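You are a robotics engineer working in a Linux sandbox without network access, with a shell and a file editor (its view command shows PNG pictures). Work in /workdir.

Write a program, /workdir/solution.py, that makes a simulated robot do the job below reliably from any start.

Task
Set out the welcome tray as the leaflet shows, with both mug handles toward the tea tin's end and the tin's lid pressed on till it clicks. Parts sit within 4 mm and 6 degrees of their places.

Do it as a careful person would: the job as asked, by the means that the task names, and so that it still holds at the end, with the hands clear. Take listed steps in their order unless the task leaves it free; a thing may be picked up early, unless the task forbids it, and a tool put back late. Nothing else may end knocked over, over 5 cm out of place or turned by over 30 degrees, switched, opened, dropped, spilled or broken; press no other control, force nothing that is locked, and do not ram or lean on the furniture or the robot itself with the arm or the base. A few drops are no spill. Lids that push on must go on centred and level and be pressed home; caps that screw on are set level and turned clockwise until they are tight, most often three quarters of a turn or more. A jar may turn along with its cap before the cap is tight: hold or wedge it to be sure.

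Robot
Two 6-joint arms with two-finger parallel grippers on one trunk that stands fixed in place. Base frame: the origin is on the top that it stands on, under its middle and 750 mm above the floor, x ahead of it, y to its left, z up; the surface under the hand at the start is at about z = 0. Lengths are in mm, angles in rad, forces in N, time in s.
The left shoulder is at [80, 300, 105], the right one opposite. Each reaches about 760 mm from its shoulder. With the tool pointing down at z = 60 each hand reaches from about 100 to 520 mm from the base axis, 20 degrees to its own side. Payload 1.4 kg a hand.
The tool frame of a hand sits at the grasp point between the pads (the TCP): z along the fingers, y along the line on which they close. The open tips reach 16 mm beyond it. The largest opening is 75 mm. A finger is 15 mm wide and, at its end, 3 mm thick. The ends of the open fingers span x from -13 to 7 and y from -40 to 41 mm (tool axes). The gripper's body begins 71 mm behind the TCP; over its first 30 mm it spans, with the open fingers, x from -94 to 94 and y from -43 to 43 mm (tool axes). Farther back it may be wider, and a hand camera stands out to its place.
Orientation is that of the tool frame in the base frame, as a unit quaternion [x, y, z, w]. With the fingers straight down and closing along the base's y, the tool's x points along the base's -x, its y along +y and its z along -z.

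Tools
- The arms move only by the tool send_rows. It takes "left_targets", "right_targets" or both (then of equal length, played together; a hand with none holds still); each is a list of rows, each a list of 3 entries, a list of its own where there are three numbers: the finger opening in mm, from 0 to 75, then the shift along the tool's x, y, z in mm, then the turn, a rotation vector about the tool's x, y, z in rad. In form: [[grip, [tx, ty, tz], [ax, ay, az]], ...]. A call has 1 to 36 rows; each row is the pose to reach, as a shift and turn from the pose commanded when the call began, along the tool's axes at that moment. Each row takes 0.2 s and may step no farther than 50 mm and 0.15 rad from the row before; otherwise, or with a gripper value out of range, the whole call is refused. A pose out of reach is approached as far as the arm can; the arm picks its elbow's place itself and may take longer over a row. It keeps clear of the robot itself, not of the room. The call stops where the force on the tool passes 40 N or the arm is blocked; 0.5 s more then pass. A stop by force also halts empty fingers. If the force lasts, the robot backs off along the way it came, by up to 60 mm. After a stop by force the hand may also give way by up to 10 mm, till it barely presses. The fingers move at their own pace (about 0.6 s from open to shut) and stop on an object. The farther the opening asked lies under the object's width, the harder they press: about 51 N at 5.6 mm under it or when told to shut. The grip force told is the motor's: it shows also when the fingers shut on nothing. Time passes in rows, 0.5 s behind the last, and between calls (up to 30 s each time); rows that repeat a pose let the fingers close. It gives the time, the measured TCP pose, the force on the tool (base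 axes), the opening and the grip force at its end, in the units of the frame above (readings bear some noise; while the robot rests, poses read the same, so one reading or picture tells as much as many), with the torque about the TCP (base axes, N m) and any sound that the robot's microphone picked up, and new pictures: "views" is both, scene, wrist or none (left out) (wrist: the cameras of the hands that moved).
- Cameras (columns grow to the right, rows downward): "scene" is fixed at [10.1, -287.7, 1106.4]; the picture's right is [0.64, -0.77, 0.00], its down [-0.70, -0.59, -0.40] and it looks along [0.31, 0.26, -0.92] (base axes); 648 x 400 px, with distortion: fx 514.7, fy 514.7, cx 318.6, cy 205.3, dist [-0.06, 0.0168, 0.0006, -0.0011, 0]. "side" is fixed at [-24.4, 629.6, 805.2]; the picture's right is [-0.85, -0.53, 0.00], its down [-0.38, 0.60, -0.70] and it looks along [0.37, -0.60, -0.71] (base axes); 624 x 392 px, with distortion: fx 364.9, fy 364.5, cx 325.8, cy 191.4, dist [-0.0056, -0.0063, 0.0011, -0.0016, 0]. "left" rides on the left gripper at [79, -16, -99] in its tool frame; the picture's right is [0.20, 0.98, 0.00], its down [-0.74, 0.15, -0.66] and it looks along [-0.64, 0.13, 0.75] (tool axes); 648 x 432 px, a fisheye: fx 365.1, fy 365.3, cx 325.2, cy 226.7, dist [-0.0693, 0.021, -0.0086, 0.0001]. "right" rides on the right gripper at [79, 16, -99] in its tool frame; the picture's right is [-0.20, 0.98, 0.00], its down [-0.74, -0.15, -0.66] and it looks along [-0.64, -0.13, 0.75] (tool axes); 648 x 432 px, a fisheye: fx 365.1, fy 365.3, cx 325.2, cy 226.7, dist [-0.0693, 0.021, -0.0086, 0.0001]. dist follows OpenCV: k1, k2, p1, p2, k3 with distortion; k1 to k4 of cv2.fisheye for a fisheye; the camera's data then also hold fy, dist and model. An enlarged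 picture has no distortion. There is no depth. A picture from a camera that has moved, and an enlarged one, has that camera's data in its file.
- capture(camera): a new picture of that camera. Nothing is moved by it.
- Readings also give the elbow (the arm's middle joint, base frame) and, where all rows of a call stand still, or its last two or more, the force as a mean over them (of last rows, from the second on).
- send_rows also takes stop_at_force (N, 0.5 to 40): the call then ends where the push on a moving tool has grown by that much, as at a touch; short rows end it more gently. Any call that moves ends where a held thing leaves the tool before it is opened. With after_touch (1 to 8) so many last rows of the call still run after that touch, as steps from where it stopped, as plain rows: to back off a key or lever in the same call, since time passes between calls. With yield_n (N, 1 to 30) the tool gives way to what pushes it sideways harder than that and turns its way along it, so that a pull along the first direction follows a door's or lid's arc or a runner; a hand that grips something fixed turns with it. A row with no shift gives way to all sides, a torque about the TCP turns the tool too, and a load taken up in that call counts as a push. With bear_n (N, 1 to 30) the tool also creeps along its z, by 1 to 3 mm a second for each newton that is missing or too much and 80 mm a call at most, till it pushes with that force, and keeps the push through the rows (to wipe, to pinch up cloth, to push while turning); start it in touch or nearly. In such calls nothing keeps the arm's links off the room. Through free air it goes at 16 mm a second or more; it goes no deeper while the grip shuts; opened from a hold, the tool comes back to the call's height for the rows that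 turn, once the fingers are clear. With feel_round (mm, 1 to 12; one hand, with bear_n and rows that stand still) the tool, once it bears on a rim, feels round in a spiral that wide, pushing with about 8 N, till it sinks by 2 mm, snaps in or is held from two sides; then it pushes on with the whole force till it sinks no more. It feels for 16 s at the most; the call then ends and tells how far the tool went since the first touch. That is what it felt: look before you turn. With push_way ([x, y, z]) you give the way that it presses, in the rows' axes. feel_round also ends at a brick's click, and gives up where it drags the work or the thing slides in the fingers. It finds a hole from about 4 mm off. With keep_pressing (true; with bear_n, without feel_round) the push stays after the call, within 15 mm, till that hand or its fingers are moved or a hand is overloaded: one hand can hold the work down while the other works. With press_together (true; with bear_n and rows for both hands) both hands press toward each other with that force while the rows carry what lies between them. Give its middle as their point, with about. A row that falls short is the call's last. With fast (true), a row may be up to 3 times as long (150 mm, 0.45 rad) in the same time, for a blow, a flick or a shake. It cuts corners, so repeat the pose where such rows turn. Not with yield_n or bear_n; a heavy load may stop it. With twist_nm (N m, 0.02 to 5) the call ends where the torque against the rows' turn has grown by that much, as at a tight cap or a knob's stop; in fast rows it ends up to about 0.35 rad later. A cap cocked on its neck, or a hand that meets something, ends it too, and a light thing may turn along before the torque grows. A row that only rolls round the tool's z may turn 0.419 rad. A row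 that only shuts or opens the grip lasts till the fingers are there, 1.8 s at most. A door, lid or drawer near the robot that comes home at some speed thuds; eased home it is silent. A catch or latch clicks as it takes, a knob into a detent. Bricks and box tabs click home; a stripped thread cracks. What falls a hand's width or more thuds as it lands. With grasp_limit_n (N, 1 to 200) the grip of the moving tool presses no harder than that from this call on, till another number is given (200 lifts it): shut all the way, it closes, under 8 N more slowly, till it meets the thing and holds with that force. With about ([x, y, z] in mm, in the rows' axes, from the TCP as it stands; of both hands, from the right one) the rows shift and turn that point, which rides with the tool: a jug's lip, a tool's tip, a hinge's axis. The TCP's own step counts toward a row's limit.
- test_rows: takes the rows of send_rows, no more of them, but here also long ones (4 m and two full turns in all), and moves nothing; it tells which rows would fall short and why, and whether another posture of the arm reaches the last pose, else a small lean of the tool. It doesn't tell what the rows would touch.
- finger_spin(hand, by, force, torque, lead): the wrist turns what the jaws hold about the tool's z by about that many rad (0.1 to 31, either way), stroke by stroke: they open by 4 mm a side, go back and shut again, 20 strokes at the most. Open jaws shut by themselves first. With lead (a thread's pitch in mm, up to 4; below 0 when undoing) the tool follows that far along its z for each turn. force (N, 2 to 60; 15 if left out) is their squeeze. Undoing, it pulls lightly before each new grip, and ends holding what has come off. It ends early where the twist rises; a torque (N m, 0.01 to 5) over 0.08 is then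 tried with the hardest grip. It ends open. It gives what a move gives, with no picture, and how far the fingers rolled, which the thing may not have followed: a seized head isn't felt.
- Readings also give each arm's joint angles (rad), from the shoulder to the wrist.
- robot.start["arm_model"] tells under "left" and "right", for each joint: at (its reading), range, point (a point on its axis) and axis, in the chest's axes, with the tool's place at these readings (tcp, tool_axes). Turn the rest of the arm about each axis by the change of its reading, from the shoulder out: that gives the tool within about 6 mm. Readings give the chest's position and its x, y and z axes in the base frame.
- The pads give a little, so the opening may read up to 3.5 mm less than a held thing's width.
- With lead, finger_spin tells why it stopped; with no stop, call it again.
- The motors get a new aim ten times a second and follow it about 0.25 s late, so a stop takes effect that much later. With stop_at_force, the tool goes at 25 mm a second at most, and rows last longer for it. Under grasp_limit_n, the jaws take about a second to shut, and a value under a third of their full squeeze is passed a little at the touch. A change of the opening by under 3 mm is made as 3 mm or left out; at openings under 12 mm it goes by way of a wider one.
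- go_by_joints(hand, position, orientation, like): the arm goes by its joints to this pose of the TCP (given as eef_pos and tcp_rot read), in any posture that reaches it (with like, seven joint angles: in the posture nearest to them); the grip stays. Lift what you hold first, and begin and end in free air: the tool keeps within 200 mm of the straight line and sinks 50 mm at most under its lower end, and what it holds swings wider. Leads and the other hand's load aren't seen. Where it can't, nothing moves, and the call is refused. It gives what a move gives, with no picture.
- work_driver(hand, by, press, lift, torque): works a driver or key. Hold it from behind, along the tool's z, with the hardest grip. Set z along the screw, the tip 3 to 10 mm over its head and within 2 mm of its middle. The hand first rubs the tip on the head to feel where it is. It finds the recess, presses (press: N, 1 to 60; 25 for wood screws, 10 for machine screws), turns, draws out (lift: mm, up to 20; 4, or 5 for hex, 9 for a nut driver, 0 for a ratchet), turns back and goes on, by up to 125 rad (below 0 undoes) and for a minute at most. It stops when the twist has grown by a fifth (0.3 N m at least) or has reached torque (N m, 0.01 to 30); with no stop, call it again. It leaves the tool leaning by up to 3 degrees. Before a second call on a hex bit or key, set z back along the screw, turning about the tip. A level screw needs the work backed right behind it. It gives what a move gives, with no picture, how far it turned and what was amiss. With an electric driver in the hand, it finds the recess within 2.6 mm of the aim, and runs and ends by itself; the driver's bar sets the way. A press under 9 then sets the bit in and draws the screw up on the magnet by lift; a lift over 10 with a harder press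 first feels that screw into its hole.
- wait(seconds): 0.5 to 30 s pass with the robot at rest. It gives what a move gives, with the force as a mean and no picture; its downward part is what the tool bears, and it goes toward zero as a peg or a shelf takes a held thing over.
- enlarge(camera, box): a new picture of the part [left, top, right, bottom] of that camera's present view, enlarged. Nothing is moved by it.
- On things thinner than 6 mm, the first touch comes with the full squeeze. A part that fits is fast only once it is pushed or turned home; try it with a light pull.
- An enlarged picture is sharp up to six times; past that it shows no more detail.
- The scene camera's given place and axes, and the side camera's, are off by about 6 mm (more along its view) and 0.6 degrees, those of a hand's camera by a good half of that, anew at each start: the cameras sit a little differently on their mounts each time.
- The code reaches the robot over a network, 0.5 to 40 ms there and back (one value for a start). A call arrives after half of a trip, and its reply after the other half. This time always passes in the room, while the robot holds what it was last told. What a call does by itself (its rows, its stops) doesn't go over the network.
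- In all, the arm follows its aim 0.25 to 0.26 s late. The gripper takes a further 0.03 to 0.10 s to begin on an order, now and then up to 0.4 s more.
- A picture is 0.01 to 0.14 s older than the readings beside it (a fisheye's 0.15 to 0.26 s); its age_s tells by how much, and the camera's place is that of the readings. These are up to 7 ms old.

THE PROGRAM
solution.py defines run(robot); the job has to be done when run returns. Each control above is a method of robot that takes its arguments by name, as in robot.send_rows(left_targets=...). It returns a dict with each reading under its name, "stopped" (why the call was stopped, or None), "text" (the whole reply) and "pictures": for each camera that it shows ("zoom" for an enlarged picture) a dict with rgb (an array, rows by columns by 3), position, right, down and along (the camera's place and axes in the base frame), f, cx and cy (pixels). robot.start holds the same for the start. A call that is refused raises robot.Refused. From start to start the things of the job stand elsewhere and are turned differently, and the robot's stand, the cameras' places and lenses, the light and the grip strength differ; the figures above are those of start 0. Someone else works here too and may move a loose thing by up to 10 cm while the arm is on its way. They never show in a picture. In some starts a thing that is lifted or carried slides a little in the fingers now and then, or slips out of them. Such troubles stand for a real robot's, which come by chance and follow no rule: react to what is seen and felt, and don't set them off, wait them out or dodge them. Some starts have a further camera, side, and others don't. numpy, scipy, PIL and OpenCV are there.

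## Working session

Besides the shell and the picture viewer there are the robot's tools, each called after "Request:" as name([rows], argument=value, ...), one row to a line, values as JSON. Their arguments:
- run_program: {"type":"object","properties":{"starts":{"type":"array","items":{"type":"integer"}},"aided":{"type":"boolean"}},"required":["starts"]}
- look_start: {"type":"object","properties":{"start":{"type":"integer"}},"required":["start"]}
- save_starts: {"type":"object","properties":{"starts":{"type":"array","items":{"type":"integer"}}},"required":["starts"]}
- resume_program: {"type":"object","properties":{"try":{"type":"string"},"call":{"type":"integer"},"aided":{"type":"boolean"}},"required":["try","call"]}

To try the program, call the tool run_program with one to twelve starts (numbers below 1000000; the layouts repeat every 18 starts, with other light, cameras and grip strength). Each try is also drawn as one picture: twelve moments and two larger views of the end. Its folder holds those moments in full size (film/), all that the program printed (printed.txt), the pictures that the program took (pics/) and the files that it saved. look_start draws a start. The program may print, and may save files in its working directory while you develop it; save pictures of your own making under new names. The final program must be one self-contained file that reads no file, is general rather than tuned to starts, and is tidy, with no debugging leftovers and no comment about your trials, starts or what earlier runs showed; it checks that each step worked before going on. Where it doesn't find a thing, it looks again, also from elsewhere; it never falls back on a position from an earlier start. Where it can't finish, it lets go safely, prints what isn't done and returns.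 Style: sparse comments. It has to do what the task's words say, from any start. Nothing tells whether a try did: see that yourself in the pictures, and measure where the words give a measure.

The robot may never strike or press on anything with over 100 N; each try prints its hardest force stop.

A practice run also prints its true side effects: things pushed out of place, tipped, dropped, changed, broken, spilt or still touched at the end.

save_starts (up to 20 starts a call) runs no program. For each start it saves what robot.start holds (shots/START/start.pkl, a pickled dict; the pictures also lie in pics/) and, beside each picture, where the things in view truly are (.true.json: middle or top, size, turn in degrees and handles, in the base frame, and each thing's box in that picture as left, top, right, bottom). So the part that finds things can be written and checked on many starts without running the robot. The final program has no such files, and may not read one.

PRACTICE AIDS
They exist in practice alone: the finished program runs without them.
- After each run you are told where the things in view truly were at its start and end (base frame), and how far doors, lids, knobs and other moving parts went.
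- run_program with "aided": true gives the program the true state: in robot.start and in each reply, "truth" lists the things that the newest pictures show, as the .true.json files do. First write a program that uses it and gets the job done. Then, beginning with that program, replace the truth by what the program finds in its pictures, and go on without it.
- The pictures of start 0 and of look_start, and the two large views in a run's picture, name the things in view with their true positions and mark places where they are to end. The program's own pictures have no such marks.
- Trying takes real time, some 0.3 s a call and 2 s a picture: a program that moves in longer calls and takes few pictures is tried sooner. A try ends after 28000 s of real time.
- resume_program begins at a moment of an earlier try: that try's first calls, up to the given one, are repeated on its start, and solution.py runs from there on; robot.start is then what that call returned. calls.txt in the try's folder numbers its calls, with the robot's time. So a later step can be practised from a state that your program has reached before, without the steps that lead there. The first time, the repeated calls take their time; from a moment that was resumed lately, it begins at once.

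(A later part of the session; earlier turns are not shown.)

```bash
cd /workdir && cat src/c_sight.py
```

```text
# ---------------------------------------------------------------- estimation

class Filter:
    """An iterated Kalman filter. Functions of the state take a batch of states."""

    def __init__(self):
        self.x, self.P = np.zeros(0), np.zeros((0, 0))

    def add(self, sigmas):
        span = slice(len(self.x), len(self.x) + len(sigmas))
        self.x, self.P = np.pad(self.x, (0, len(sigmas))), np.pad(self.P, (0, len(sigmas)))
        self.loosen(span, sigmas)
        return span

    def loosen(self, span, sigmas, keep=1.0):
        self.x[span] *= keep
        self.P[span] *= keep
        self.P[:, span] *= keep
        self.P[span, span] += np.diag(np.square(sigmas))

    def linearise(self, f, x):
        values = f(np.vstack([x, x + 1e-4 * np.eye(len(x))]))
        return values[0], (values[1:] - values[0]).T / 1e-4

    def update(self, f, noise):
        """Takes in that f(state) is zero but for noise of this covariance."""
        x = self.x
        for _ in range(2):
            value, J = self.linearise(f, x)
            gain = np.linalg.solve(J @ self.P @ J.T + noise, J @ self.P).T
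            x = self.x + gain @ (J @ (x - self.x) - value)
        P = self.P - gain @ J @ self.P
        self.x, self.P = x, (P + P.T) / 2


def doubt(mm, degrees):
    return np.r_[np.ones(3) * mm, np.ones(3) * degrees * DEG]


class Thing:
    """Anything with an estimated pose. It rides on its parent: a hand, or the thing it sits in."""

    def __init__(self, kalman, kind, shape=None):
        self.kalman, self.kind, self.shape = kalman, kind, shape
        self.span, self.anchor, self.parent, self.known = kalman.add(np.zeros(6)), np.eye(4), None, False

    def pose(self, x=None):
        x = self.kalman.x if x is None else x
        T = self.anchor @ screw(x[..., self.span])
        return T if self.parent is None else self.parent.pose(x) @ T

    def put(self, pose, sigmas, parent=None):
        self.parent, self.known = parent, True
        self.anchor = pose if parent is None else inverse(parent.pose()) @ pose
        self.loosen(sigmas, 0)

    def loosen(self, sigmas, keep=1.0):
        spin = not (self.shape and self.shape.symmetric)
        self.kalman.loosen(self.span, sigmas * [1, 1, 1, 1, 1, spin], keep)

    def shake(self, about, sigmas):
        """Allows for shifts along and turns round the axes of the pose about."""
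        T = inverse(self.pose()) @ about
        R = T[:3, :3]
        A = np.block([[R, np.cross(T[:3, 3], R.T).T], [0 * R, R]]) * sigmas
        A[5] *= not self.shape.symmetric
        self.kalman.P[self.span, self.span] += A @ A.T

    def middle(self):
        return apply(self.pose(), self.shape.middle)

    def rides_on(self, other):
        return self is other or (isinstance(self.parent, Thing) and self.parent.rides_on(other)) \
            or self.parent is other


# ---------------------------------------------------------------- pictures

COLOURS = {'red': (0, 17, .36, 1), 'wood': (18, 22, .2, 1), 'pine': (38, 12, .2, .7), 'green': (135, 36, .25, 1),
           'teal': (182, 20, .36, 1), 'grey': (0, 999, -1, .27)}     # hue, its leeway, least and most saturation


def picture_pose(picture):
    u, _, v = np.linalg.svd(np.column_stack([picture['right'], picture['down'], picture['along']]))
    return frame(u @ v, picture['position'])


def lookup(image, pixels):
    flat = pixels.reshape(-1, 2).astype(np.float32)
    padded = np.pad(flat, ((0, -len(flat) % 1024), (0, 0))).reshape(-1, 1024, 2)
    values = cv2.remap(image, padded, None, cv2.INTER_LINEAR).reshape(padded.size // 2, -1)
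    return values[:len(flat)].reshape(pixels.shape[:-1] + image.shape[2:])


class Lens:
    def __init__(self, picture):
        self.f = np.array([picture['f'], picture.get('fy', picture['f'])], float)
        self.c = np.array([picture['cx'], picture['cy']], float)
        self.fisheye = picture.get('model') == 'fisheye'
        self.k = np.array(picture.get('dist', np.zeros(5)), float)
        self.size = np.array(picture['rgb'].shape[1::-1])

    def project(self, points):
        x, y, z, k = points[..., 0], points[..., 1], points[..., 2], self.k
        if self.fisheye:
            r = np.hypot(x, y) + 1e-9
            t = np.arctan2(r, z)
            s = np.minimum(t * t, 1.6)
            g = t * (1 + s * (k[0] + s * (k[1] + s * (k[2] + s * k[3])))) / r
            u, v = x * g, y * g
        else:
            x, y = x / np.maximum(z, 1e-3), y / np.maximum(z, 1e-3)
            s = np.minimum(x * x + y * y, 2)
            g = 1 + s * (k[0] + s * (k[1] + s * k[4]))
            u, v = x * g + 2 * k[2] * x * y + k[3] * (s + 2 * x * x), y * g + k[2] * (s + 2 * y * y) + 2 * k[3] * x * y
        return np.stack([u, v], -1) * self.f + self.c

    def rays(self, pixels):
        K = np.array([[self.f[0], 0, self.c[0]], [0, self.f[1], self.c[1]], [0, 0, 1]])
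        undistort = cv2.fisheye.undistortPoints if self.fisheye else cv2.undistortPoints
        return unit(np.c_[undistort(pixels[:, None].astype(float), K, self.k)[:, 0], np.ones(len(pixels))])

    def shows(self, pixels, border=4):
        return ((pixels > border) & (pixels < self.size - 1 - border)).all(-1)


class View(Lens):
    """A picture, with the camera that took it and the postures of the arms at that time."""

    def __init__(self, picture, camera, postures):
        super().__init__(picture)
        self.camera, self.postures, self.frozen = camera, postures, None
        self.rgb = np.ascontiguousarray(picture['rgb'], np.uint8)
        lab = cv2.GaussianBlur(cv2.cvtColor(self.rgb / np.float32(255), cv2.COLOR_RGB2Lab), (0, 0), 0.7)
        self.slopes = [(cv2.Scharr(lab, -1, *way) * 8).astype(np.int16) for way in ((1, 0), (0, 1))]
        self.maps = {}

    def pose(self, x=None):
        return self.camera.pose(x) if self.frozen is None else self.frozen

    def gradient(self, pixels=None):
        return [(s if pixels is None else lookup(s, pixels)) / np.float32(256) for s in self.slopes]

    def grain(self, blur, pixels):
        """The direction of the edges as cosine and sine of its double angle, blurred by so many pixels."""
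        level = int(round(2 * np.log2(np.clip(blur, 0.7, 60))))
        sigma, step = 2 ** (level / 2), 2 ** max(level // 2, 0)
        if 'grain' not in self.maps:
            gx, gy = self.gradient()
            xx, yy, xy = (np.einsum('ijk,ijk->ij', *pair) for pair in ((gx, gx), (gy, gy), (gx, gy)))
            self.maps['grain'] = (1e4 * np.dstack([xx - yy, 2 * xy]) / (xx + yy + 4)[..., None]).astype(np.int16)
        if level not in self.maps:
            self.maps[level] = cv2.GaussianBlur(self.maps['grain'], (0, 0), sigma)[::step, ::step].copy()
        return lookup(self.maps[level], pixels / step) / 1e4

    def colour(self, name, pixels):
        if name not in self.maps:
            hue, leeway_, least, most = COLOURS[name]
            h, s, _ = cv2.split(cv2.cvtColor(cv2.GaussianBlur(self.rgb / np.float32(255), (0, 0), 1), cv2.COLOR_RGB2HSV))
            inside = np.minimum((leeway_ - np.abs((h - hue + 180) % 360 - 180)) / 8,
                                np.minimum(s - least, most + 0.05 - s) / 0.1)
            self.maps[name] = (np.clip(inside + 0.5, 0, 1) * 255).astype(np.uint8)
        return lookup(self.maps[name], pixels) / 255

    def robot_hides(self, points):
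        eye = self.pose()[:3, 3]
        return np.any([arm.hides(points, eye, *posture) for arm, posture in self.postures.items()], 0)

    def free(self, pixels):
        """Which pixels are in the picture and not covered by the robot."""
        if 'free' not in self.maps:
            cells = np.ceil(self.size / 6).astype(int)
            far = apply(self.pose(), 3000 * self.rays(6 * grid(range(cells[0]), range(cells[1])) + 2.5))
            self.maps['free'] = (~self.robot_hides(far)).reshape(cells).T.astype(np.float32)
        return lookup(self.maps['free'], (pixels - 2.5) / 6) > 0.7


def alignment(grain, tangents):
    x, y = tangents[..., 0], tangents[..., 1]
    return -(grain[..., 0] * (x * x - y * y) + grain[..., 1] * 2 * x * y) / (x * x + y * y + 1e-9)


class Sight:
    """The visible edges of one thing in one view. Its errors are a screw in the thing's own frame."""

    def __init__(self, view, thing, others):
        self.view, self.thing, self.camera = view, thing, view.pose()
        self.others = [(o.shape, inverse(o.pose())) for o in others if o is not thing]
        self.expected = inverse(self.camera) @ thing.pose()
        self.sample(np.zeros(6))

    def sample(self, error):
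        T = self.expected @ screw(error)
        rows = self.thing.shape.edges(inverse(T)[:3, 3])
        rows = rows[self.view.shows(self.view.project(apply(T, rows[:, :3])))]
        if len(rows) and self.thing.shape is not OPEN_JAWS:
            points, eye = apply(self.camera @ T, rows[:, :3]), self.camera[:3, 3]
            hidden = self.view.robot_hides(points)
            for shape, back in self.others:
                local, source = apply(back, points), apply(back, eye)
                if norm(np.cross(shape.middle - local, unit(source - local)), axis=1).min() < shape.reach:
                    hidden |= shape.hides(local, source)
            rows = rows[~hidden]
        self.rows = rows
        self.lay(error)

    def lay(self, error):
        T, points = self.expected @ screw(error), self.rows[:, :3]
        pixels = self.view.project(apply(T, points + 0.05 * np.eye(4, 3, -1)[:, None]))
        slopes = (pixels[1:] - pixels[0]).transpose(1, 2, 0) / 0.05
        self.pixels, self.tangents = pixels[0], np.einsum('nij,nj->ni', slopes, self.rows[:, 3:6])
        self.normals = unit(self.tangents[:, ::-1] * [-1, 1])
        self.weights = self.rows[:, 6] * np.minimum(norm(self.tangents, axis=1) / 4, 1)
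        self.motion = np.concatenate([slopes, np.cross(points[:, None], slopes)], 2)
        self.across = np.einsum('ni,nij->nj', self.normals, self.motion)

    def match(self, sigma):
        """For each edge point the offset to the nearest like edge in the picture, and how good that is."""
        d = np.arange(-np.ceil(2.5 * sigma) - 1, np.ceil(2.5 * sigma) + 1.1, 0.5)
        pixels = self.pixels[:, None] + self.normals[:, None] * d[:, None]
        (gx, gy), (nx, ny) = self.view.gradient(pixels), self.normals.T[..., None, None]
        a, b = ((gx * nx + gy * ny) ** 2).sum(-1), ((gx * ny - gy * nx) ** 2).sum(-1)
        g = np.sqrt(a)
        good = np.clip((a - 4 * b) / (a + b + 1), 0, 1) * np.sqrt(np.minimum(g / 4, 1))
        good *= np.exp(-0.5 * (d / sigma) ** 2)
        good[:, 1:-1] *= (g[:, 1:-1] >= g[:, :-2]) & (g[:, 1:-1] > g[:, 2:])
        i, j = np.arange(len(g)), good[:, 1:-1].argmax(1) + 1
        bow = np.minimum(g[i, j - 1] - 2 * g[i, j] + g[i, j + 1], -1e-6)
        return d[j] + np.clip(0.25 * (g[i, j - 1] - g[i, j + 1]) / bow, -0.5, 0.5), good[i, j]

    def gap(self, x):
        return unscrew(inverse(self.expected) @ inverse(self.view.pose(x)) @ self.thing.pose(x))

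    def noise(self):
        """What the shape's own inexactness leaves open, most along the line of sight."""
        sight = inverse(self.expected)[:3, 3] - self.thing.shape.middle
        noise = np.diag(np.square(doubt(0.25, 15 / self.thing.shape.reach)))
        noise[:3, :3] += np.outer(sight, sight) * (0.3 / self.thing.shape.reach) ** 2
        return noise if self.view.frozen is None else noise + np.diag(np.square(doubt(1.2, 0.3)))


class Fit:
    """Fits a thing to its edges in some views, within what the filter thinks possible."""

    def __init__(self, thing, views, others):
        self.kalman, self.quality, self.support = thing.kalman, 0.0, 0.0
        self.sights = [s for s in (Sight(v, thing, others) for v in views) if s.weights.sum() > 12]
        if not self.sights:
            return
        self.spans = [slice(6 * k, 6 * k + 6) for k in range(len(self.sights))]
        J = self.kalman.linearise(self.gaps, self.kalman.x)[1]
        self.noise = block_diag(*[s.noise() for s in self.sights])
        self.prior = J @ self.kalman.P @ J.T + self.noise
        self.stiffness = np.linalg.inv(self.prior)
        _, self.quality, self.support, self.error, self.H, self.g = max(
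            (self.refine(e) for e in self.guesses()), key=lambda result: result[0])

    def gaps(self, x):
        return np.concatenate([s.gap(x) for s in self.sights], -1)

    def guesses(self):
        """A random search from coarse to fine where the thing may be more than a pixel or two off."""
        metric = block_diag(*[s.across.T @ s.across / len(s.across) for s in self.sights]) / len(self.sights)
        spread = np.sqrt(np.trace(metric @ self.prior))
        best = np.zeros((1, len(metric)))
        if spread < 0.8:
            return best
        picks = [rng.choice(len(s.weights), 40 + 160 // len(self.sights), p=s.weights / s.weights.sum())
                 for s in self.sights]
        blur, cover, count = max(spread / 6, 2), self.prior * 4, 2500
        while blur > 0.9:
            errors = best[rng.integers(len(best), size=count)]
            errors = np.vstack([best, errors + rng.normal(size=errors.shape) @ np.linalg.cholesky(cover).T])
            score = -0.002 / blur * ((errors @ self.stiffness) * errors).sum(1)
            for s, span, k in zip(self.sights, self.spans, picks):
                pixels = s.pixels[k] + (errors[:, span] @ s.motion[k].reshape(-1, 6).T).reshape(len(errors), -1, 2)
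                score += alignment(s.view.grain(blur, pixels), s.tangents[k]).mean(1) / len(self.sights)
            best = errors[np.argsort(-score)[:30]]
            cover, count = np.linalg.inv(self.stiffness * 4 + metric * 4 / blur ** 2), 900
            blur *= 0.65
        chosen = [best[0]]
        for e in [np.zeros(len(metric)), *best]:
            if len(chosen) < 3 and all((e - c) @ metric @ (e - c) > 4 for c in chosen):
                chosen.append(e)
        return chosen

    def refine(self, error):
        for step, sigma in enumerate((2.5, 2, 1.5, 1.2, 1, 1)):
            H, g, found, total = np.zeros_like(self.prior), np.zeros(len(error)), 0, 0
            for s, span in zip(self.sights, self.spans):
                s.sample(error[span]) if step in (0, 3) and error.any() else s.lay(error[span])
                if len(s.rows):
                    offset, good = s.match(sigma)
                    w = s.weights * good / (0.5 + 0.5 * sigma ** 2)
                    H[span, span] = s.across.T @ (s.across * w[:, None])
                    g[span] = s.across.T @ (w * offset) + H[span, span] @ error[span]
                    found, total = found + s.weights @ good, total + s.weights.sum()
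            error = np.linalg.solve(H + self.stiffness, g)
        quality = found / (total + 5)
        return quality - 0.002 * error @ self.stiffness @ error / len(self.sights), quality, total, error, H, g

    def commit(self):
        strengths, axes = np.linalg.eigh(self.H)
        keep = strengths > 1e-4
        L = np.sqrt(strengths[keep])[:, None] * axes[:, keep].T
        seen = axes[:, keep].T @ self.g / np.sqrt(strengths[keep])
        self.kalman.update(lambda x: self.gaps(x) @ L.T - seen, np.eye(len(L)) + L @ self.noise @ L.T)


def rate(shape, poses, views, blur=None):
    """How well each pose fits the colours, or with a blur (mm) the edges, over all views that show it."""
    if len(poses) > 2000:
        return np.concatenate([rate(shape, part, views, blur) for part in np.array_split(poses, len(poses) // 1000)])
    total, count = np.zeros(len(poses)), np.full(len(poses), 0.3)
    for view in views:
        camera = view.pose()
        middles = apply(inverse(camera) @ poses, shape.middle)
        inside = np.nonzero(view.shows(view.project(middles), -60))[0]
        if not len(inside):
            continue
        facing, kinds = shape.sketch(poses[inside], camera[:3, 3])
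        T = inverse(camera) @ facing
        if blur is None:
            pixels = [view.project(apply(T, points)) for _, points in shape.paint]
            values = np.hstack([view.colour(name, p) for (name, _), p in zip(shape.paint, pixels)])
            pixels = np.hstack(pixels)
        else:
            rows = shape.sketches[kinds]
            pixels = view.project(apply(T, rows[..., :3]))
            tangents = view.project(apply(T, rows[..., :3] + unit(rows[..., 3:]))) - pixels
            width = blur * view.f[0] / np.median(norm(middles[inside], axis=1))
            values = alignment(view.grain(width, pixels), tangents) * np.sqrt(max(width, 1))
        free = view.free(pixels)
        total[inside] += (values * free).mean(1)
        count[inside] += free.mean(1)
    return total / count


def search(shape, views, area, rests, taken=()):
    """Likely poses of a shape whose middle is within area (x and y from, x and y to), the best first."""
    step = 6 if shape.round else 14
    centred, found = shift(*-shape.middle), []
    spots = grid(np.arange(area[0], area[2], step), np.arange(area[1], area[3], step))
    for rest in rests:
        yaws = np.zeros(1) if shape.round and rest is UPRIGHT else np.arange(0, 360, 12 if shape.round else 6) * DEG
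        base = turn(Z, yaws) @ frame(rest[:3, :3], [0, 0, apply(rest, shape.middle)[2]]) @ centred
        sparse = spots if len(yaws) == 1 else spots[rng.random(len(spots)) < 0.5]
        at = shift(*sparse.T, 6 if shape.round else 0)
        at = at[rate(shape, at @ base[0], views) > 0.1]
        poses = (at[:, None] @ base).reshape(-1, 4, 4)
        for other in taken:
            poses = poses[other.shape.distance(apply(inverse(other.pose()) @ poses, shape.middle)) > shape.size.min() / 3 + 60 * (not shape.round)]
        paint = rate(shape, poses, views)
        order = np.argsort(-paint)[:8000]
        order = order[paint[order] > 0.3]
        if not len(order):
            continue
        poses = poses[order]
        poses = distinct(shape, poses[np.argsort(-paint[order] * rate(shape, poses, views, step * 0.45))[:1500]], 10)
        wobble = np.array([1, 1, 0.8, 2 / shape.reach, 2 / shape.reach, 0]) if shape.round else \
            np.array([1, 1, 0, 0, 0, 1 / shape.reach])
        for blur in step * np.array([0.45, 0.33, 0.25, 0.17]):
            d = rng.normal(size=(len(poses), 100, 6)) * wobble * blur * (np.arange(100) > 0)[:, None]
            middles = shift(*apply(poses, shape.middle).T)[:, None]
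            tries = (middles @ screw(d) @ inverse(middles) @ poses[:, None]).reshape(-1, 4, 4)
            score = (rate(shape, tries, views) * rate(shape, tries, views, blur)).reshape(len(poses), -1)
            poses = tries.reshape(len(poses), -1, 4, 4)[np.arange(len(poses)), score.argmax(1)]
        found += zip(score.max(1), poses)
    return distinct(shape, np.array([T for _, T in sorted(found, key=lambda f: -f[0])]).reshape(-1, 4, 4), 8, 10)


def distinct(shape, poses, count, apart=16):
    marks = apply(poses, shape.middle + np.diag(shape.size / 2)[2:] if shape.round else shape.middle + np.diag(shape.size / 4))
    marks = np.concatenate([marks, apply(poses, shape.middle)[:, None]], 1)
    chosen, left = [], np.ones(len(poses), bool)
    while left.any() and len(chosen) < count:
        chosen.append(left.argmax())
        left &= norm(marks - marks[chosen[-1]], axis=-1).max(1) > apart
    return poses[chosen]
```

```bash
cd /workdir && cat src/d_arm.py src/f_plan.py
```

```text
# ---------------------------------------------------------------- the arms

STIFFNESS = np.array([80, 80, 80, 10, 10, 10.0])                   # N m per rad
FRICTION = np.array([4, 4, 4, 2.5, 3, 3.5]) / 1000                  # rad by which a joint stops short
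GIVE = np.array([0, 0.1, 0.05, 0.3, 1.1, 0]) * DEG                  # sag per N m that the readings don't show
BACKLASH = 0.002                                                    # rad, in the first joint
SLACK = doubt(0.8, 0.2)
GRAVITY = np.array([0, 0, -1.0])
TIP = np.array([2.3, 0, 16])


class Arm:
    """An arm whose true pose follows from its readings, joint offsets, sag, stand and a drifting slack."""

    def __init__(self, name, kalman, start):
        self.name, self.side, self.kalman = name, 1 if name == 'left' else -1, kalman
        self.offsets = kalman.add(np.array([1, 0.9, 0.9, 3, 1.8, 2.8]) * DEG)
        self.give = kalman.add(np.array([0, 0.06, 0.12, 0.35, 0.6, 0.3]) * DEG)
        self.stand, self.slack = kalman.add([6, 6, 4]), kalman.add(SLACK)
        self.held, self.hold, self.weight, self.girth = None, None, 0.0, 0.0
        self.views, self.base = [], 0.0
        self.read(start)
        self.aim, self.target, self.grip = self.q, self.q, 75
        self.lead, self.way, self.force, self.exit = np.zeros(6), np.zeros(6), np.zeros(3), None
        self.lens, self.camera, self.jaws = Lens(start['pictures'][name]), Thing(kalman, name), Thing(kalman, 'jaws', OPEN_JAWS)
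        mount = inverse(links(self.side, self.q)[-1]) @ picture_pose(start['pictures'][name])
        self.camera.put(self.pose() @ mount, doubt(3.5, 0.3), self)
        self.jaws.put(self.pose(), doubt(0, 0), self)
        stick = np.linspace([-5, mount[1, 3], -108], mount[:3, 3] + [3, 0, -4], 6)
        self.balls = np.vstack([np.c_[stick, [9, 9, 9, 9, 9, 19]], [(-44, 0, -120, 34), (-44, 0, -166, 42)]])

    def read(self, reply):
        rotation = Rotation.from_quat(reply[self.name + '_tcp_rot']).as_matrix()
        self.q = joints(self.side, frame(rotation, reply[self.name + '_eef_pos']))
        self.q[0] = self.base = np.clip(self.base, self.q[0] - BACKLASH, self.q[0] + BACKLASH)
        self.width = reply[self.name + '_width']

    def holds(self):
        return self.width > 6

    def frames(self, q, x=None):
        x = self.kalman.x if x is None else x
        F = links(self.side, q)
        sag = torques(F, apply(F[6], np.array([-44, 0, -110.0])), 7 * GRAVITY) \
            + torques(F, F[6][..., :3, 3], self.weight * GRAVITY) \
            + torques(F, F[3][..., :3, 3], 11 * GRAVITY)
        stand = shift(*np.moveaxis(x[..., self.stand], -1, 0))
        F = [stand @ T for T in links(self.side, q + x[..., self.offsets] + (GIVE + x[..., self.give]) * sag)]
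        return F[:6] + [F[6] @ screw(x[..., self.slack])]

    def pose(self, x=None):
        return self.frames(self.q, x)[6]

    def solve(self, T):
        """The joint readings at which the tool truly is at T."""
        q = joints(self.side, T)
        for _ in range(3):
            q = joints(self.side, T @ inverse(self.frames(q)[6]) @ links(self.side, q)[6])
        return q

    def spheres(self, F):
        """Centres and radii of balls that cover the arm up to the palm."""
        bones = [(F[1], [(0, 0, z, 45) for z in (0, 65, 130, 195, 264)]),
                 (F[2], [(-60, 0, z, 40) for z in (20, 75, 130, 185, 245)]),
                 (F[3], [(0, 0, 40, 40), (-40, 0, 70, 40), (-70, 0, 74, 40)]), (F[6], self.balls)]
        bones = [(T, np.array(rows, float)) for T, rows in bones]
        return np.concatenate([apply(T, b[:, :3]) for T, b in bones], -2), np.concatenate([b[:, 3] for _, b in bones])

    def bulk(self, q, opening):
        """Balls and points that cover the whole arm and its fingers."""
        F = self.frames(q)
        centres, radii = self.spheres(F)
        finger = apply(shift(y=opening / 2), FINGER_SKIN)
        hand = [apply(F[6], points) for points in (PALM_BALLS[:, :3], finger, finger * [1, -1, 1])]
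        return np.concatenate([centres, *hand], -2), np.r_[radii, PALM_BALLS[:, 3], np.zeros(2 * len(FINGER_SKIN))]

    def hides(self, points, eye, q, opening):
        F = self.frames(q)
        lengths = norm(eye - points, axis=1)
        rays = (eye - points) / lengths[:, None]
        centres, radii = self.spheres(F)
        outside = norm(centres - eye, axis=1) > radii + 15
        to = centres[outside] - points[:, None]
        along = np.clip((to * rays[:, None]).sum(-1), 0, lengths[:, None])
        hidden = (norm(to - along[..., None] * rays[:, None], axis=-1) < radii[outside]).any(1)
        points, rays = apply(inverse(F[6]), points), rays @ F[6][:3, :3]
        hidden |= hull_hides(PALM, points, rays, lengths, 2)
        for flip, planes in itertools.product(([1, 1, 1], [1, -1, 1]), FINGER_HULLS):
            hidden |= hull_hides(planes, points * flip - [0, opening / 2, 0], rays * flip, lengths, 1.5)
        return hidden

    def moved(self, by):
        """Pictures taken so far keep their place, and the slack is partly new."""
        keep = np.exp(-by / 0.4)
        self.kalman.loosen(self.slack, SLACK * np.sqrt(1.06 - keep ** 2), keep)

    def freeze(self):
        for view in self.views:
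            view.frozen = view.pose()
        self.views = []

    def strain(self, q, force):
        """How far the motors' aim must lead the joints for the fingertips to exert a force."""
        F = links(self.side, q)
        return torques(F, apply(F[6], TIP), force) / STIFFNESS

    def halt(self, force):
        """After a move that was cut short, the motors' aim follows from the readings and the load."""
        self.aim, self.target, self.force = self.q + self.strain(self.q, force), self.q, force
        self.lead, self.way = np.zeros(6), np.zeros(6)

    def correct(self, goal):
        """A joint that has gone too far gets friction's share the other way; one that is short gets more lead."""
        wanted, short = goal - self.q, self.target - self.q
        back = (wanted * self.way < 0) & (np.abs(wanted) > 0.001)
        self.lead = np.clip(self.lead + np.where(back, 0.5, 0.9) * short, -0.08, 0.08)
        self.way = np.where(back, 0.6 * np.sign(wanted), self.way)

    def rows(self, path, forces):
        """Rows that take the readings along path, against friction, while the fingertips exert these forces."""
        rows, back, last = [], inverse(links(self.side, self.aim)[6]), self.target
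        for q, force in zip(path, forces):
            self.way = np.clip(self.way + (q - last) / 0.0015, -1, 1)
            self.base = q[0] if abs(q[0] - path[-1][0]) > 0.01 else self.base
            self.aim = q + self.lead + FRICTION * self.way + self.strain(q, force)
            d = unscrew(back @ links(self.side, self.aim)[6])
            rows.append([float(self.grip), d[:3].tolist(), d[3:].tolist()])
            last = q
        self.target, self.force = last, forces[-1]
        return rows


# ---------------------------------------------------------------- grips and plans

class Grip:
    """A way to hold a round part: the tool's pose in the part's frame, before any turn about its axis."""

    def __init__(self, kind, width, tip, depth, tilt, play=9, cost=0.0):
        t = tilt * DEG
        drop = max(x * np.sin(t) for x in (7.6, -3)) + (16 - depth) * np.cos(t)
        self.pose = shift(z=tip + drop) @ turn(Y, -t) @ DOWN @ shift(z=-depth)
        self.width, self.opening = width, min(width + 2 * play, 75)
        self.cost = cost + abs(tilt - 15) / 30 + (9 - play) / 3 + 2 * (tilt < -30)
        steps = np.arange(20, 120, 4.0)
        tips = apply(self.pose @ shift(z=-steps), grid((-3, 7.6), [0], [16]))
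        self.back = steps[(SHAPES[kind].distance(tips).min(1) > 16).argmax()]


ACROSS, UNDER = (-90, -72, 72, 90), (-140, -130, 130, 140)
GRIPS = {
    'bottle': [Grip('bottle', 27, 146, 6, t, 12) for t in range(5, 70, 10)]
    + [Grip('bottle', 54, 74, depth, t, play, 2) for t in (50, 58, 66) for depth, play in ((5, 9), (9, 4))]
    + [Grip('bottle', 54, 66, depth, t, play, 4) for t in (-50, *ACROSS) for depth, play in ((5, 9), (9, 4))],
    'tin': [Grip('tin', 52, 36, 4, t) for t in range(-55, 70, 10)] + [Grip('tin', 52, 30, 5, t) for t in ACROSS + UNDER],
    'tin lid': [Grip('tin lid', 55, 2.5, 10, t) for t in range(-55, 60, 10)]
    + [Grip('tin lid', 55, 4.5, 10, t) for t in UNDER],
    'mug': [Grip('mug', 68, 55, 4, t) for t in range(-55, 70, 10)] + [Grip('mug', 68, 40, 8, t) for t in ACROSS],
    'infuser': [Grip('infuser', 54, 60.8, 11, t) for t in range(-45, 70, 10)]
    + [Grip('infuser', 54, 16, 7, t) for t in (-105, -90, 90, 105) + UNDER],
    'infuser lid': [Grip('infuser lid', 17, 15.5, 8, t, 12) for t in range(-25, 60, 10)],
}
FIST = Grip('tin lid', 0, 15, 0, 0, 0)
WEIGHTS = {'bottle': 3.0, 'tin': 0.8, 'tin lid': 0.1, 'mug': 2.0, 'infuser': 0.5, 'infuser lid': 0.2}     # N
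SPINS = turn(Z, np.arange(24) * 15 * DEG)
NOBODY = np.zeros((0, 3)), np.zeros(0)


class Place:
    """Where a part is to stand: a pose in the frame of its host, how deep it goes in and how much play it has."""

    def __init__(self, host, seat, depth, play=0.0):
        self.host, self.seat, self.depth, self.play = host, seat, depth, play

    def pose(self):
        return self.seat if self.host is None else self.host.pose() @ self.seat

    def miss(self, thing):
        """How far a thing is off sideways, upward, in lean and about its axis."""
        T = inverse(self.pose()) @ thing.pose()
        return norm(apply(T, thing.shape.middle * [0, 0, 1])[:2]), T[2, 3], lean(T), 0 if thing.shape.symmetric else abs(heading(T))

    def has(self, thing, slack=1.0):
        return thing.known and (np.abs(self.miss(thing)) < slack * np.array([3.5, 4.5, 5 * DEG, 3 * DEG])).all()


def apart(shape, A, B):
    """How far a shape has moved between two poses; a turn that doesn't show doesn't count."""
    marks = np.array([(0, 0, 0), (0, 0, shape.size[2]), (shape.reach * (not shape.symmetric), 0, 0)])
    return norm(apply(A, marks) - apply(B, marks), axis=1).max()


def hosts(thing):
    return [] if not isinstance(thing, Thing) else [thing] + hosts(thing.parent)


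class Planner(Cell):
    def __init__(self, robot):
        super().__init__(robot)
        self.tried = collections.Counter()

    def costs(self, arm, thing, pose, tools, lift, grip):
        """What speaks against holding the thing at this pose with each of these tool poses."""
        Q = arm.solve(np.stack([tools, shift(z=lift) @ tools, tools @ shift(z=-grip.back)]))
        room = leeway(Q).min(0)
        cost, fine = np.full(len(tools), np.inf), np.nonzero(room > 0.06)[0]
        if len(fine):
            Q = Q[[0, 1, 2, 0]][:, fine]
            openings = np.repeat([grip.opening] * 3 + [(grip.opening + grip.width) / 2], len(fine))
            points, radii = arm.bulk(Q.reshape(-1, 6), openings)
            gaps = self.gaps(arm, (points, radii), (thing,), NOBODY).reshape(4, len(fine), -1)
            gaps[..., 0] += self.floor
            pinches, gaps = (gaps[3] < np.minimum(gaps[0], 0)).any(1), gaps.min(0)
            if thing.shape.tube is not None:
                fingers = apply(inverse(pose), points[:len(fine), -2 * len(FINGER_SKIN):])
                gaps = np.c_[gaps, norm(fingers[:, :, None] - HANDLE, axis=-1).min((1, 2)) - 9]
            tight = np.maximum(14 - gaps, 0) ** 2 / 25 + np.maximum(3 - gaps, 0) * 3
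            stretch = np.maximum(CRANK + 0.75 - Q[:2, :, 2].mean(0), 0)
            cost[fine] = np.where(pinches | (gaps.min(1) < -3), np.inf, tight.sum(1)) + 80 * stretch ** 2 \
                + 60 * np.maximum(0.25 - room[fine], 0) ** 2 + np.abs(Q[0, :, 4:]) @ [0.8, 0.4]
        return cost

    def table(self, arm, thing, pose, depth):
        """The costs of all grips and spins."""
        grips, spins, fallen = GRIPS[thing.kind], SPINS, FALLEN < lean(pose) < np.pi - FALLEN
        if thing.shape.symmetric and fallen:
            spins = turn(Z, np.arctan2(pose[2, 1], pose[2, 0]) + grid((0, 180), range(-35, 36, 5)).sum(1) * DEG)
        tools = np.array([pose @ spins @ g.pose for g in grips])
        cost = np.array([self.costs(arm, thing, pose, T, depth + 18, g) for g, T in zip(grips, tools)])
        if fallen:
            cost[[g.pose[2, 3] > 140 for g in grips]] = np.inf
            cost += 12 * np.abs(tools[..., 2, 1])
        return cost, tools

    def best(self, thing, first, second):
        """The cheapest way to carry a thing between two tables of costs: cost, arm, grip and the first tool pose."""
        plans = []
        for arm in self.arms:
            (a, pick), (b, _) = first[arm], second[arm]
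            for k, grip in enumerate(GRIPS[thing.kind]):
                i, j = (a[k].argmin(), b[k].argmin()) if thing.shape.symmetric else [(a[k] + b[k]).argmin()] * 2
                cost = a[k, i] + b[k, j] + grip.cost + 3 * self.tried[thing, arm, grip]
                plans.append((cost, arm, grip, pick[k, i]))
        return min(plans, key=lambda plan: plan[0])

    def free_seats(self, thing, turns, near, count):
        """Poses on the table or a board with room round them, the nearest first."""
        def clear(points, radius):
            good = (TRUNK.distance(points + [0, 0, 30]) > radius + 40) & (points[..., 0] + radius < 495)
            for other in self.known():
                if other.kind != 'board' and not other.rides_on(thing):
                    gap = other.shape.distance(apply(inverse(other.pose()), points * [1, 1, 0] + [0, 0, 12]))
                    good &= gap > radius + (38 if other.shape.round else 18)
            return good

        spots = grid(np.arange(160, 481, 20), np.arange(-440, 441, 20), [0])
        spots = spots[clear(spots, thing.shape.size[0] / 2)]
        spots[:, 2] = self.level(spots)
        chosen = []
        for spot in spots[np.argsort(norm(spots[:, :2] - near[:2], axis=1))]:
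            if len(chosen) < count:
                seats = shift(*spot) @ turns
                seats = seats[[all(apart(thing.shape, T, c) > 41 for c in chosen) for T in seats]]
                skin = apply(seats, thing.shape.skin)
                level = (self.level(spot + (skin - spot) * [1.2, 1.2, 0]) == spot[2]).all(1)
                chosen += [*seats[level & clear(skin, 0).all(1)]]
        return chosen

    def stops(self, thing, near):
        """Places to put a thing by: upright or, if it has fallen, also lying another way."""
        shape, T = thing.shape, thing.pose()
        seats = self.free_seats(thing, SPINS[:1], near, 10) if shape.symmetric else self.free_seats(thing, SPINS[::2], near, 30)
        if lean(T) > FALLEN and len(shape.rests) > 1:
            flat = shape.rests[1] @ turn(Z, np.arctan2(T[2, 1], -T[2, 0]))
            seats += self.free_seats(thing, SPINS[::3] @ shift(*-apply(flat, shape.middle)[:2]) @ flat, near, 24)
        return [Place(None, seat, 0) for seat in seats]

    def plan(self, thing, place):
        """Arm, grip, tool pose and the place of the next carry; where no one grip does it, a place on the way."""
        def tables(pose, depth):
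            return {arm: self.table(arm, thing, pose, depth) for arm in self.arms}

        seated = place.miss(thing)[0] < 12
        first, last = tables(thing.pose(), place.depth if seated else 8), tables(place.pose(), place.depth)
        plans = [(*self.best(thing, first, last), place)]
        if plans[0][0] > 10 + sum(min(cost.min() for cost, _ in table.values()) for table in (first, last)):
            stops = self.stops(thing, (thing.middle() + place.pose()[:3, 3]) / 2)
            if not thing.shape.symmetric:
                stops += [Place(place.host, place.seat @ R, place.depth) for R in SPINS[2::2]]
            for stop in stops:
                middle = tables(stop.pose(), max(stop.depth, 8))
                cost, *rest = self.best(thing, first, middle)
                plans.append((cost + self.best(thing, middle, last)[0] + 6, *rest, stop))
        cost, *plan = min(plans, key=lambda plan: plan[0])
        note('plan', thing.kind, round(cost, 1), plan[0].name, 'direct' if plan[-1] is place else plan[-1].pose()[:3, 3], plan[0].solve(plan[2]) / DEG, GRIPS[thing.kind].index(plan[1]))
        if not np.isfinite(cost):
            raise Trouble(f'no grip reaches the {thing.kind} and its place')
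        return plan
```

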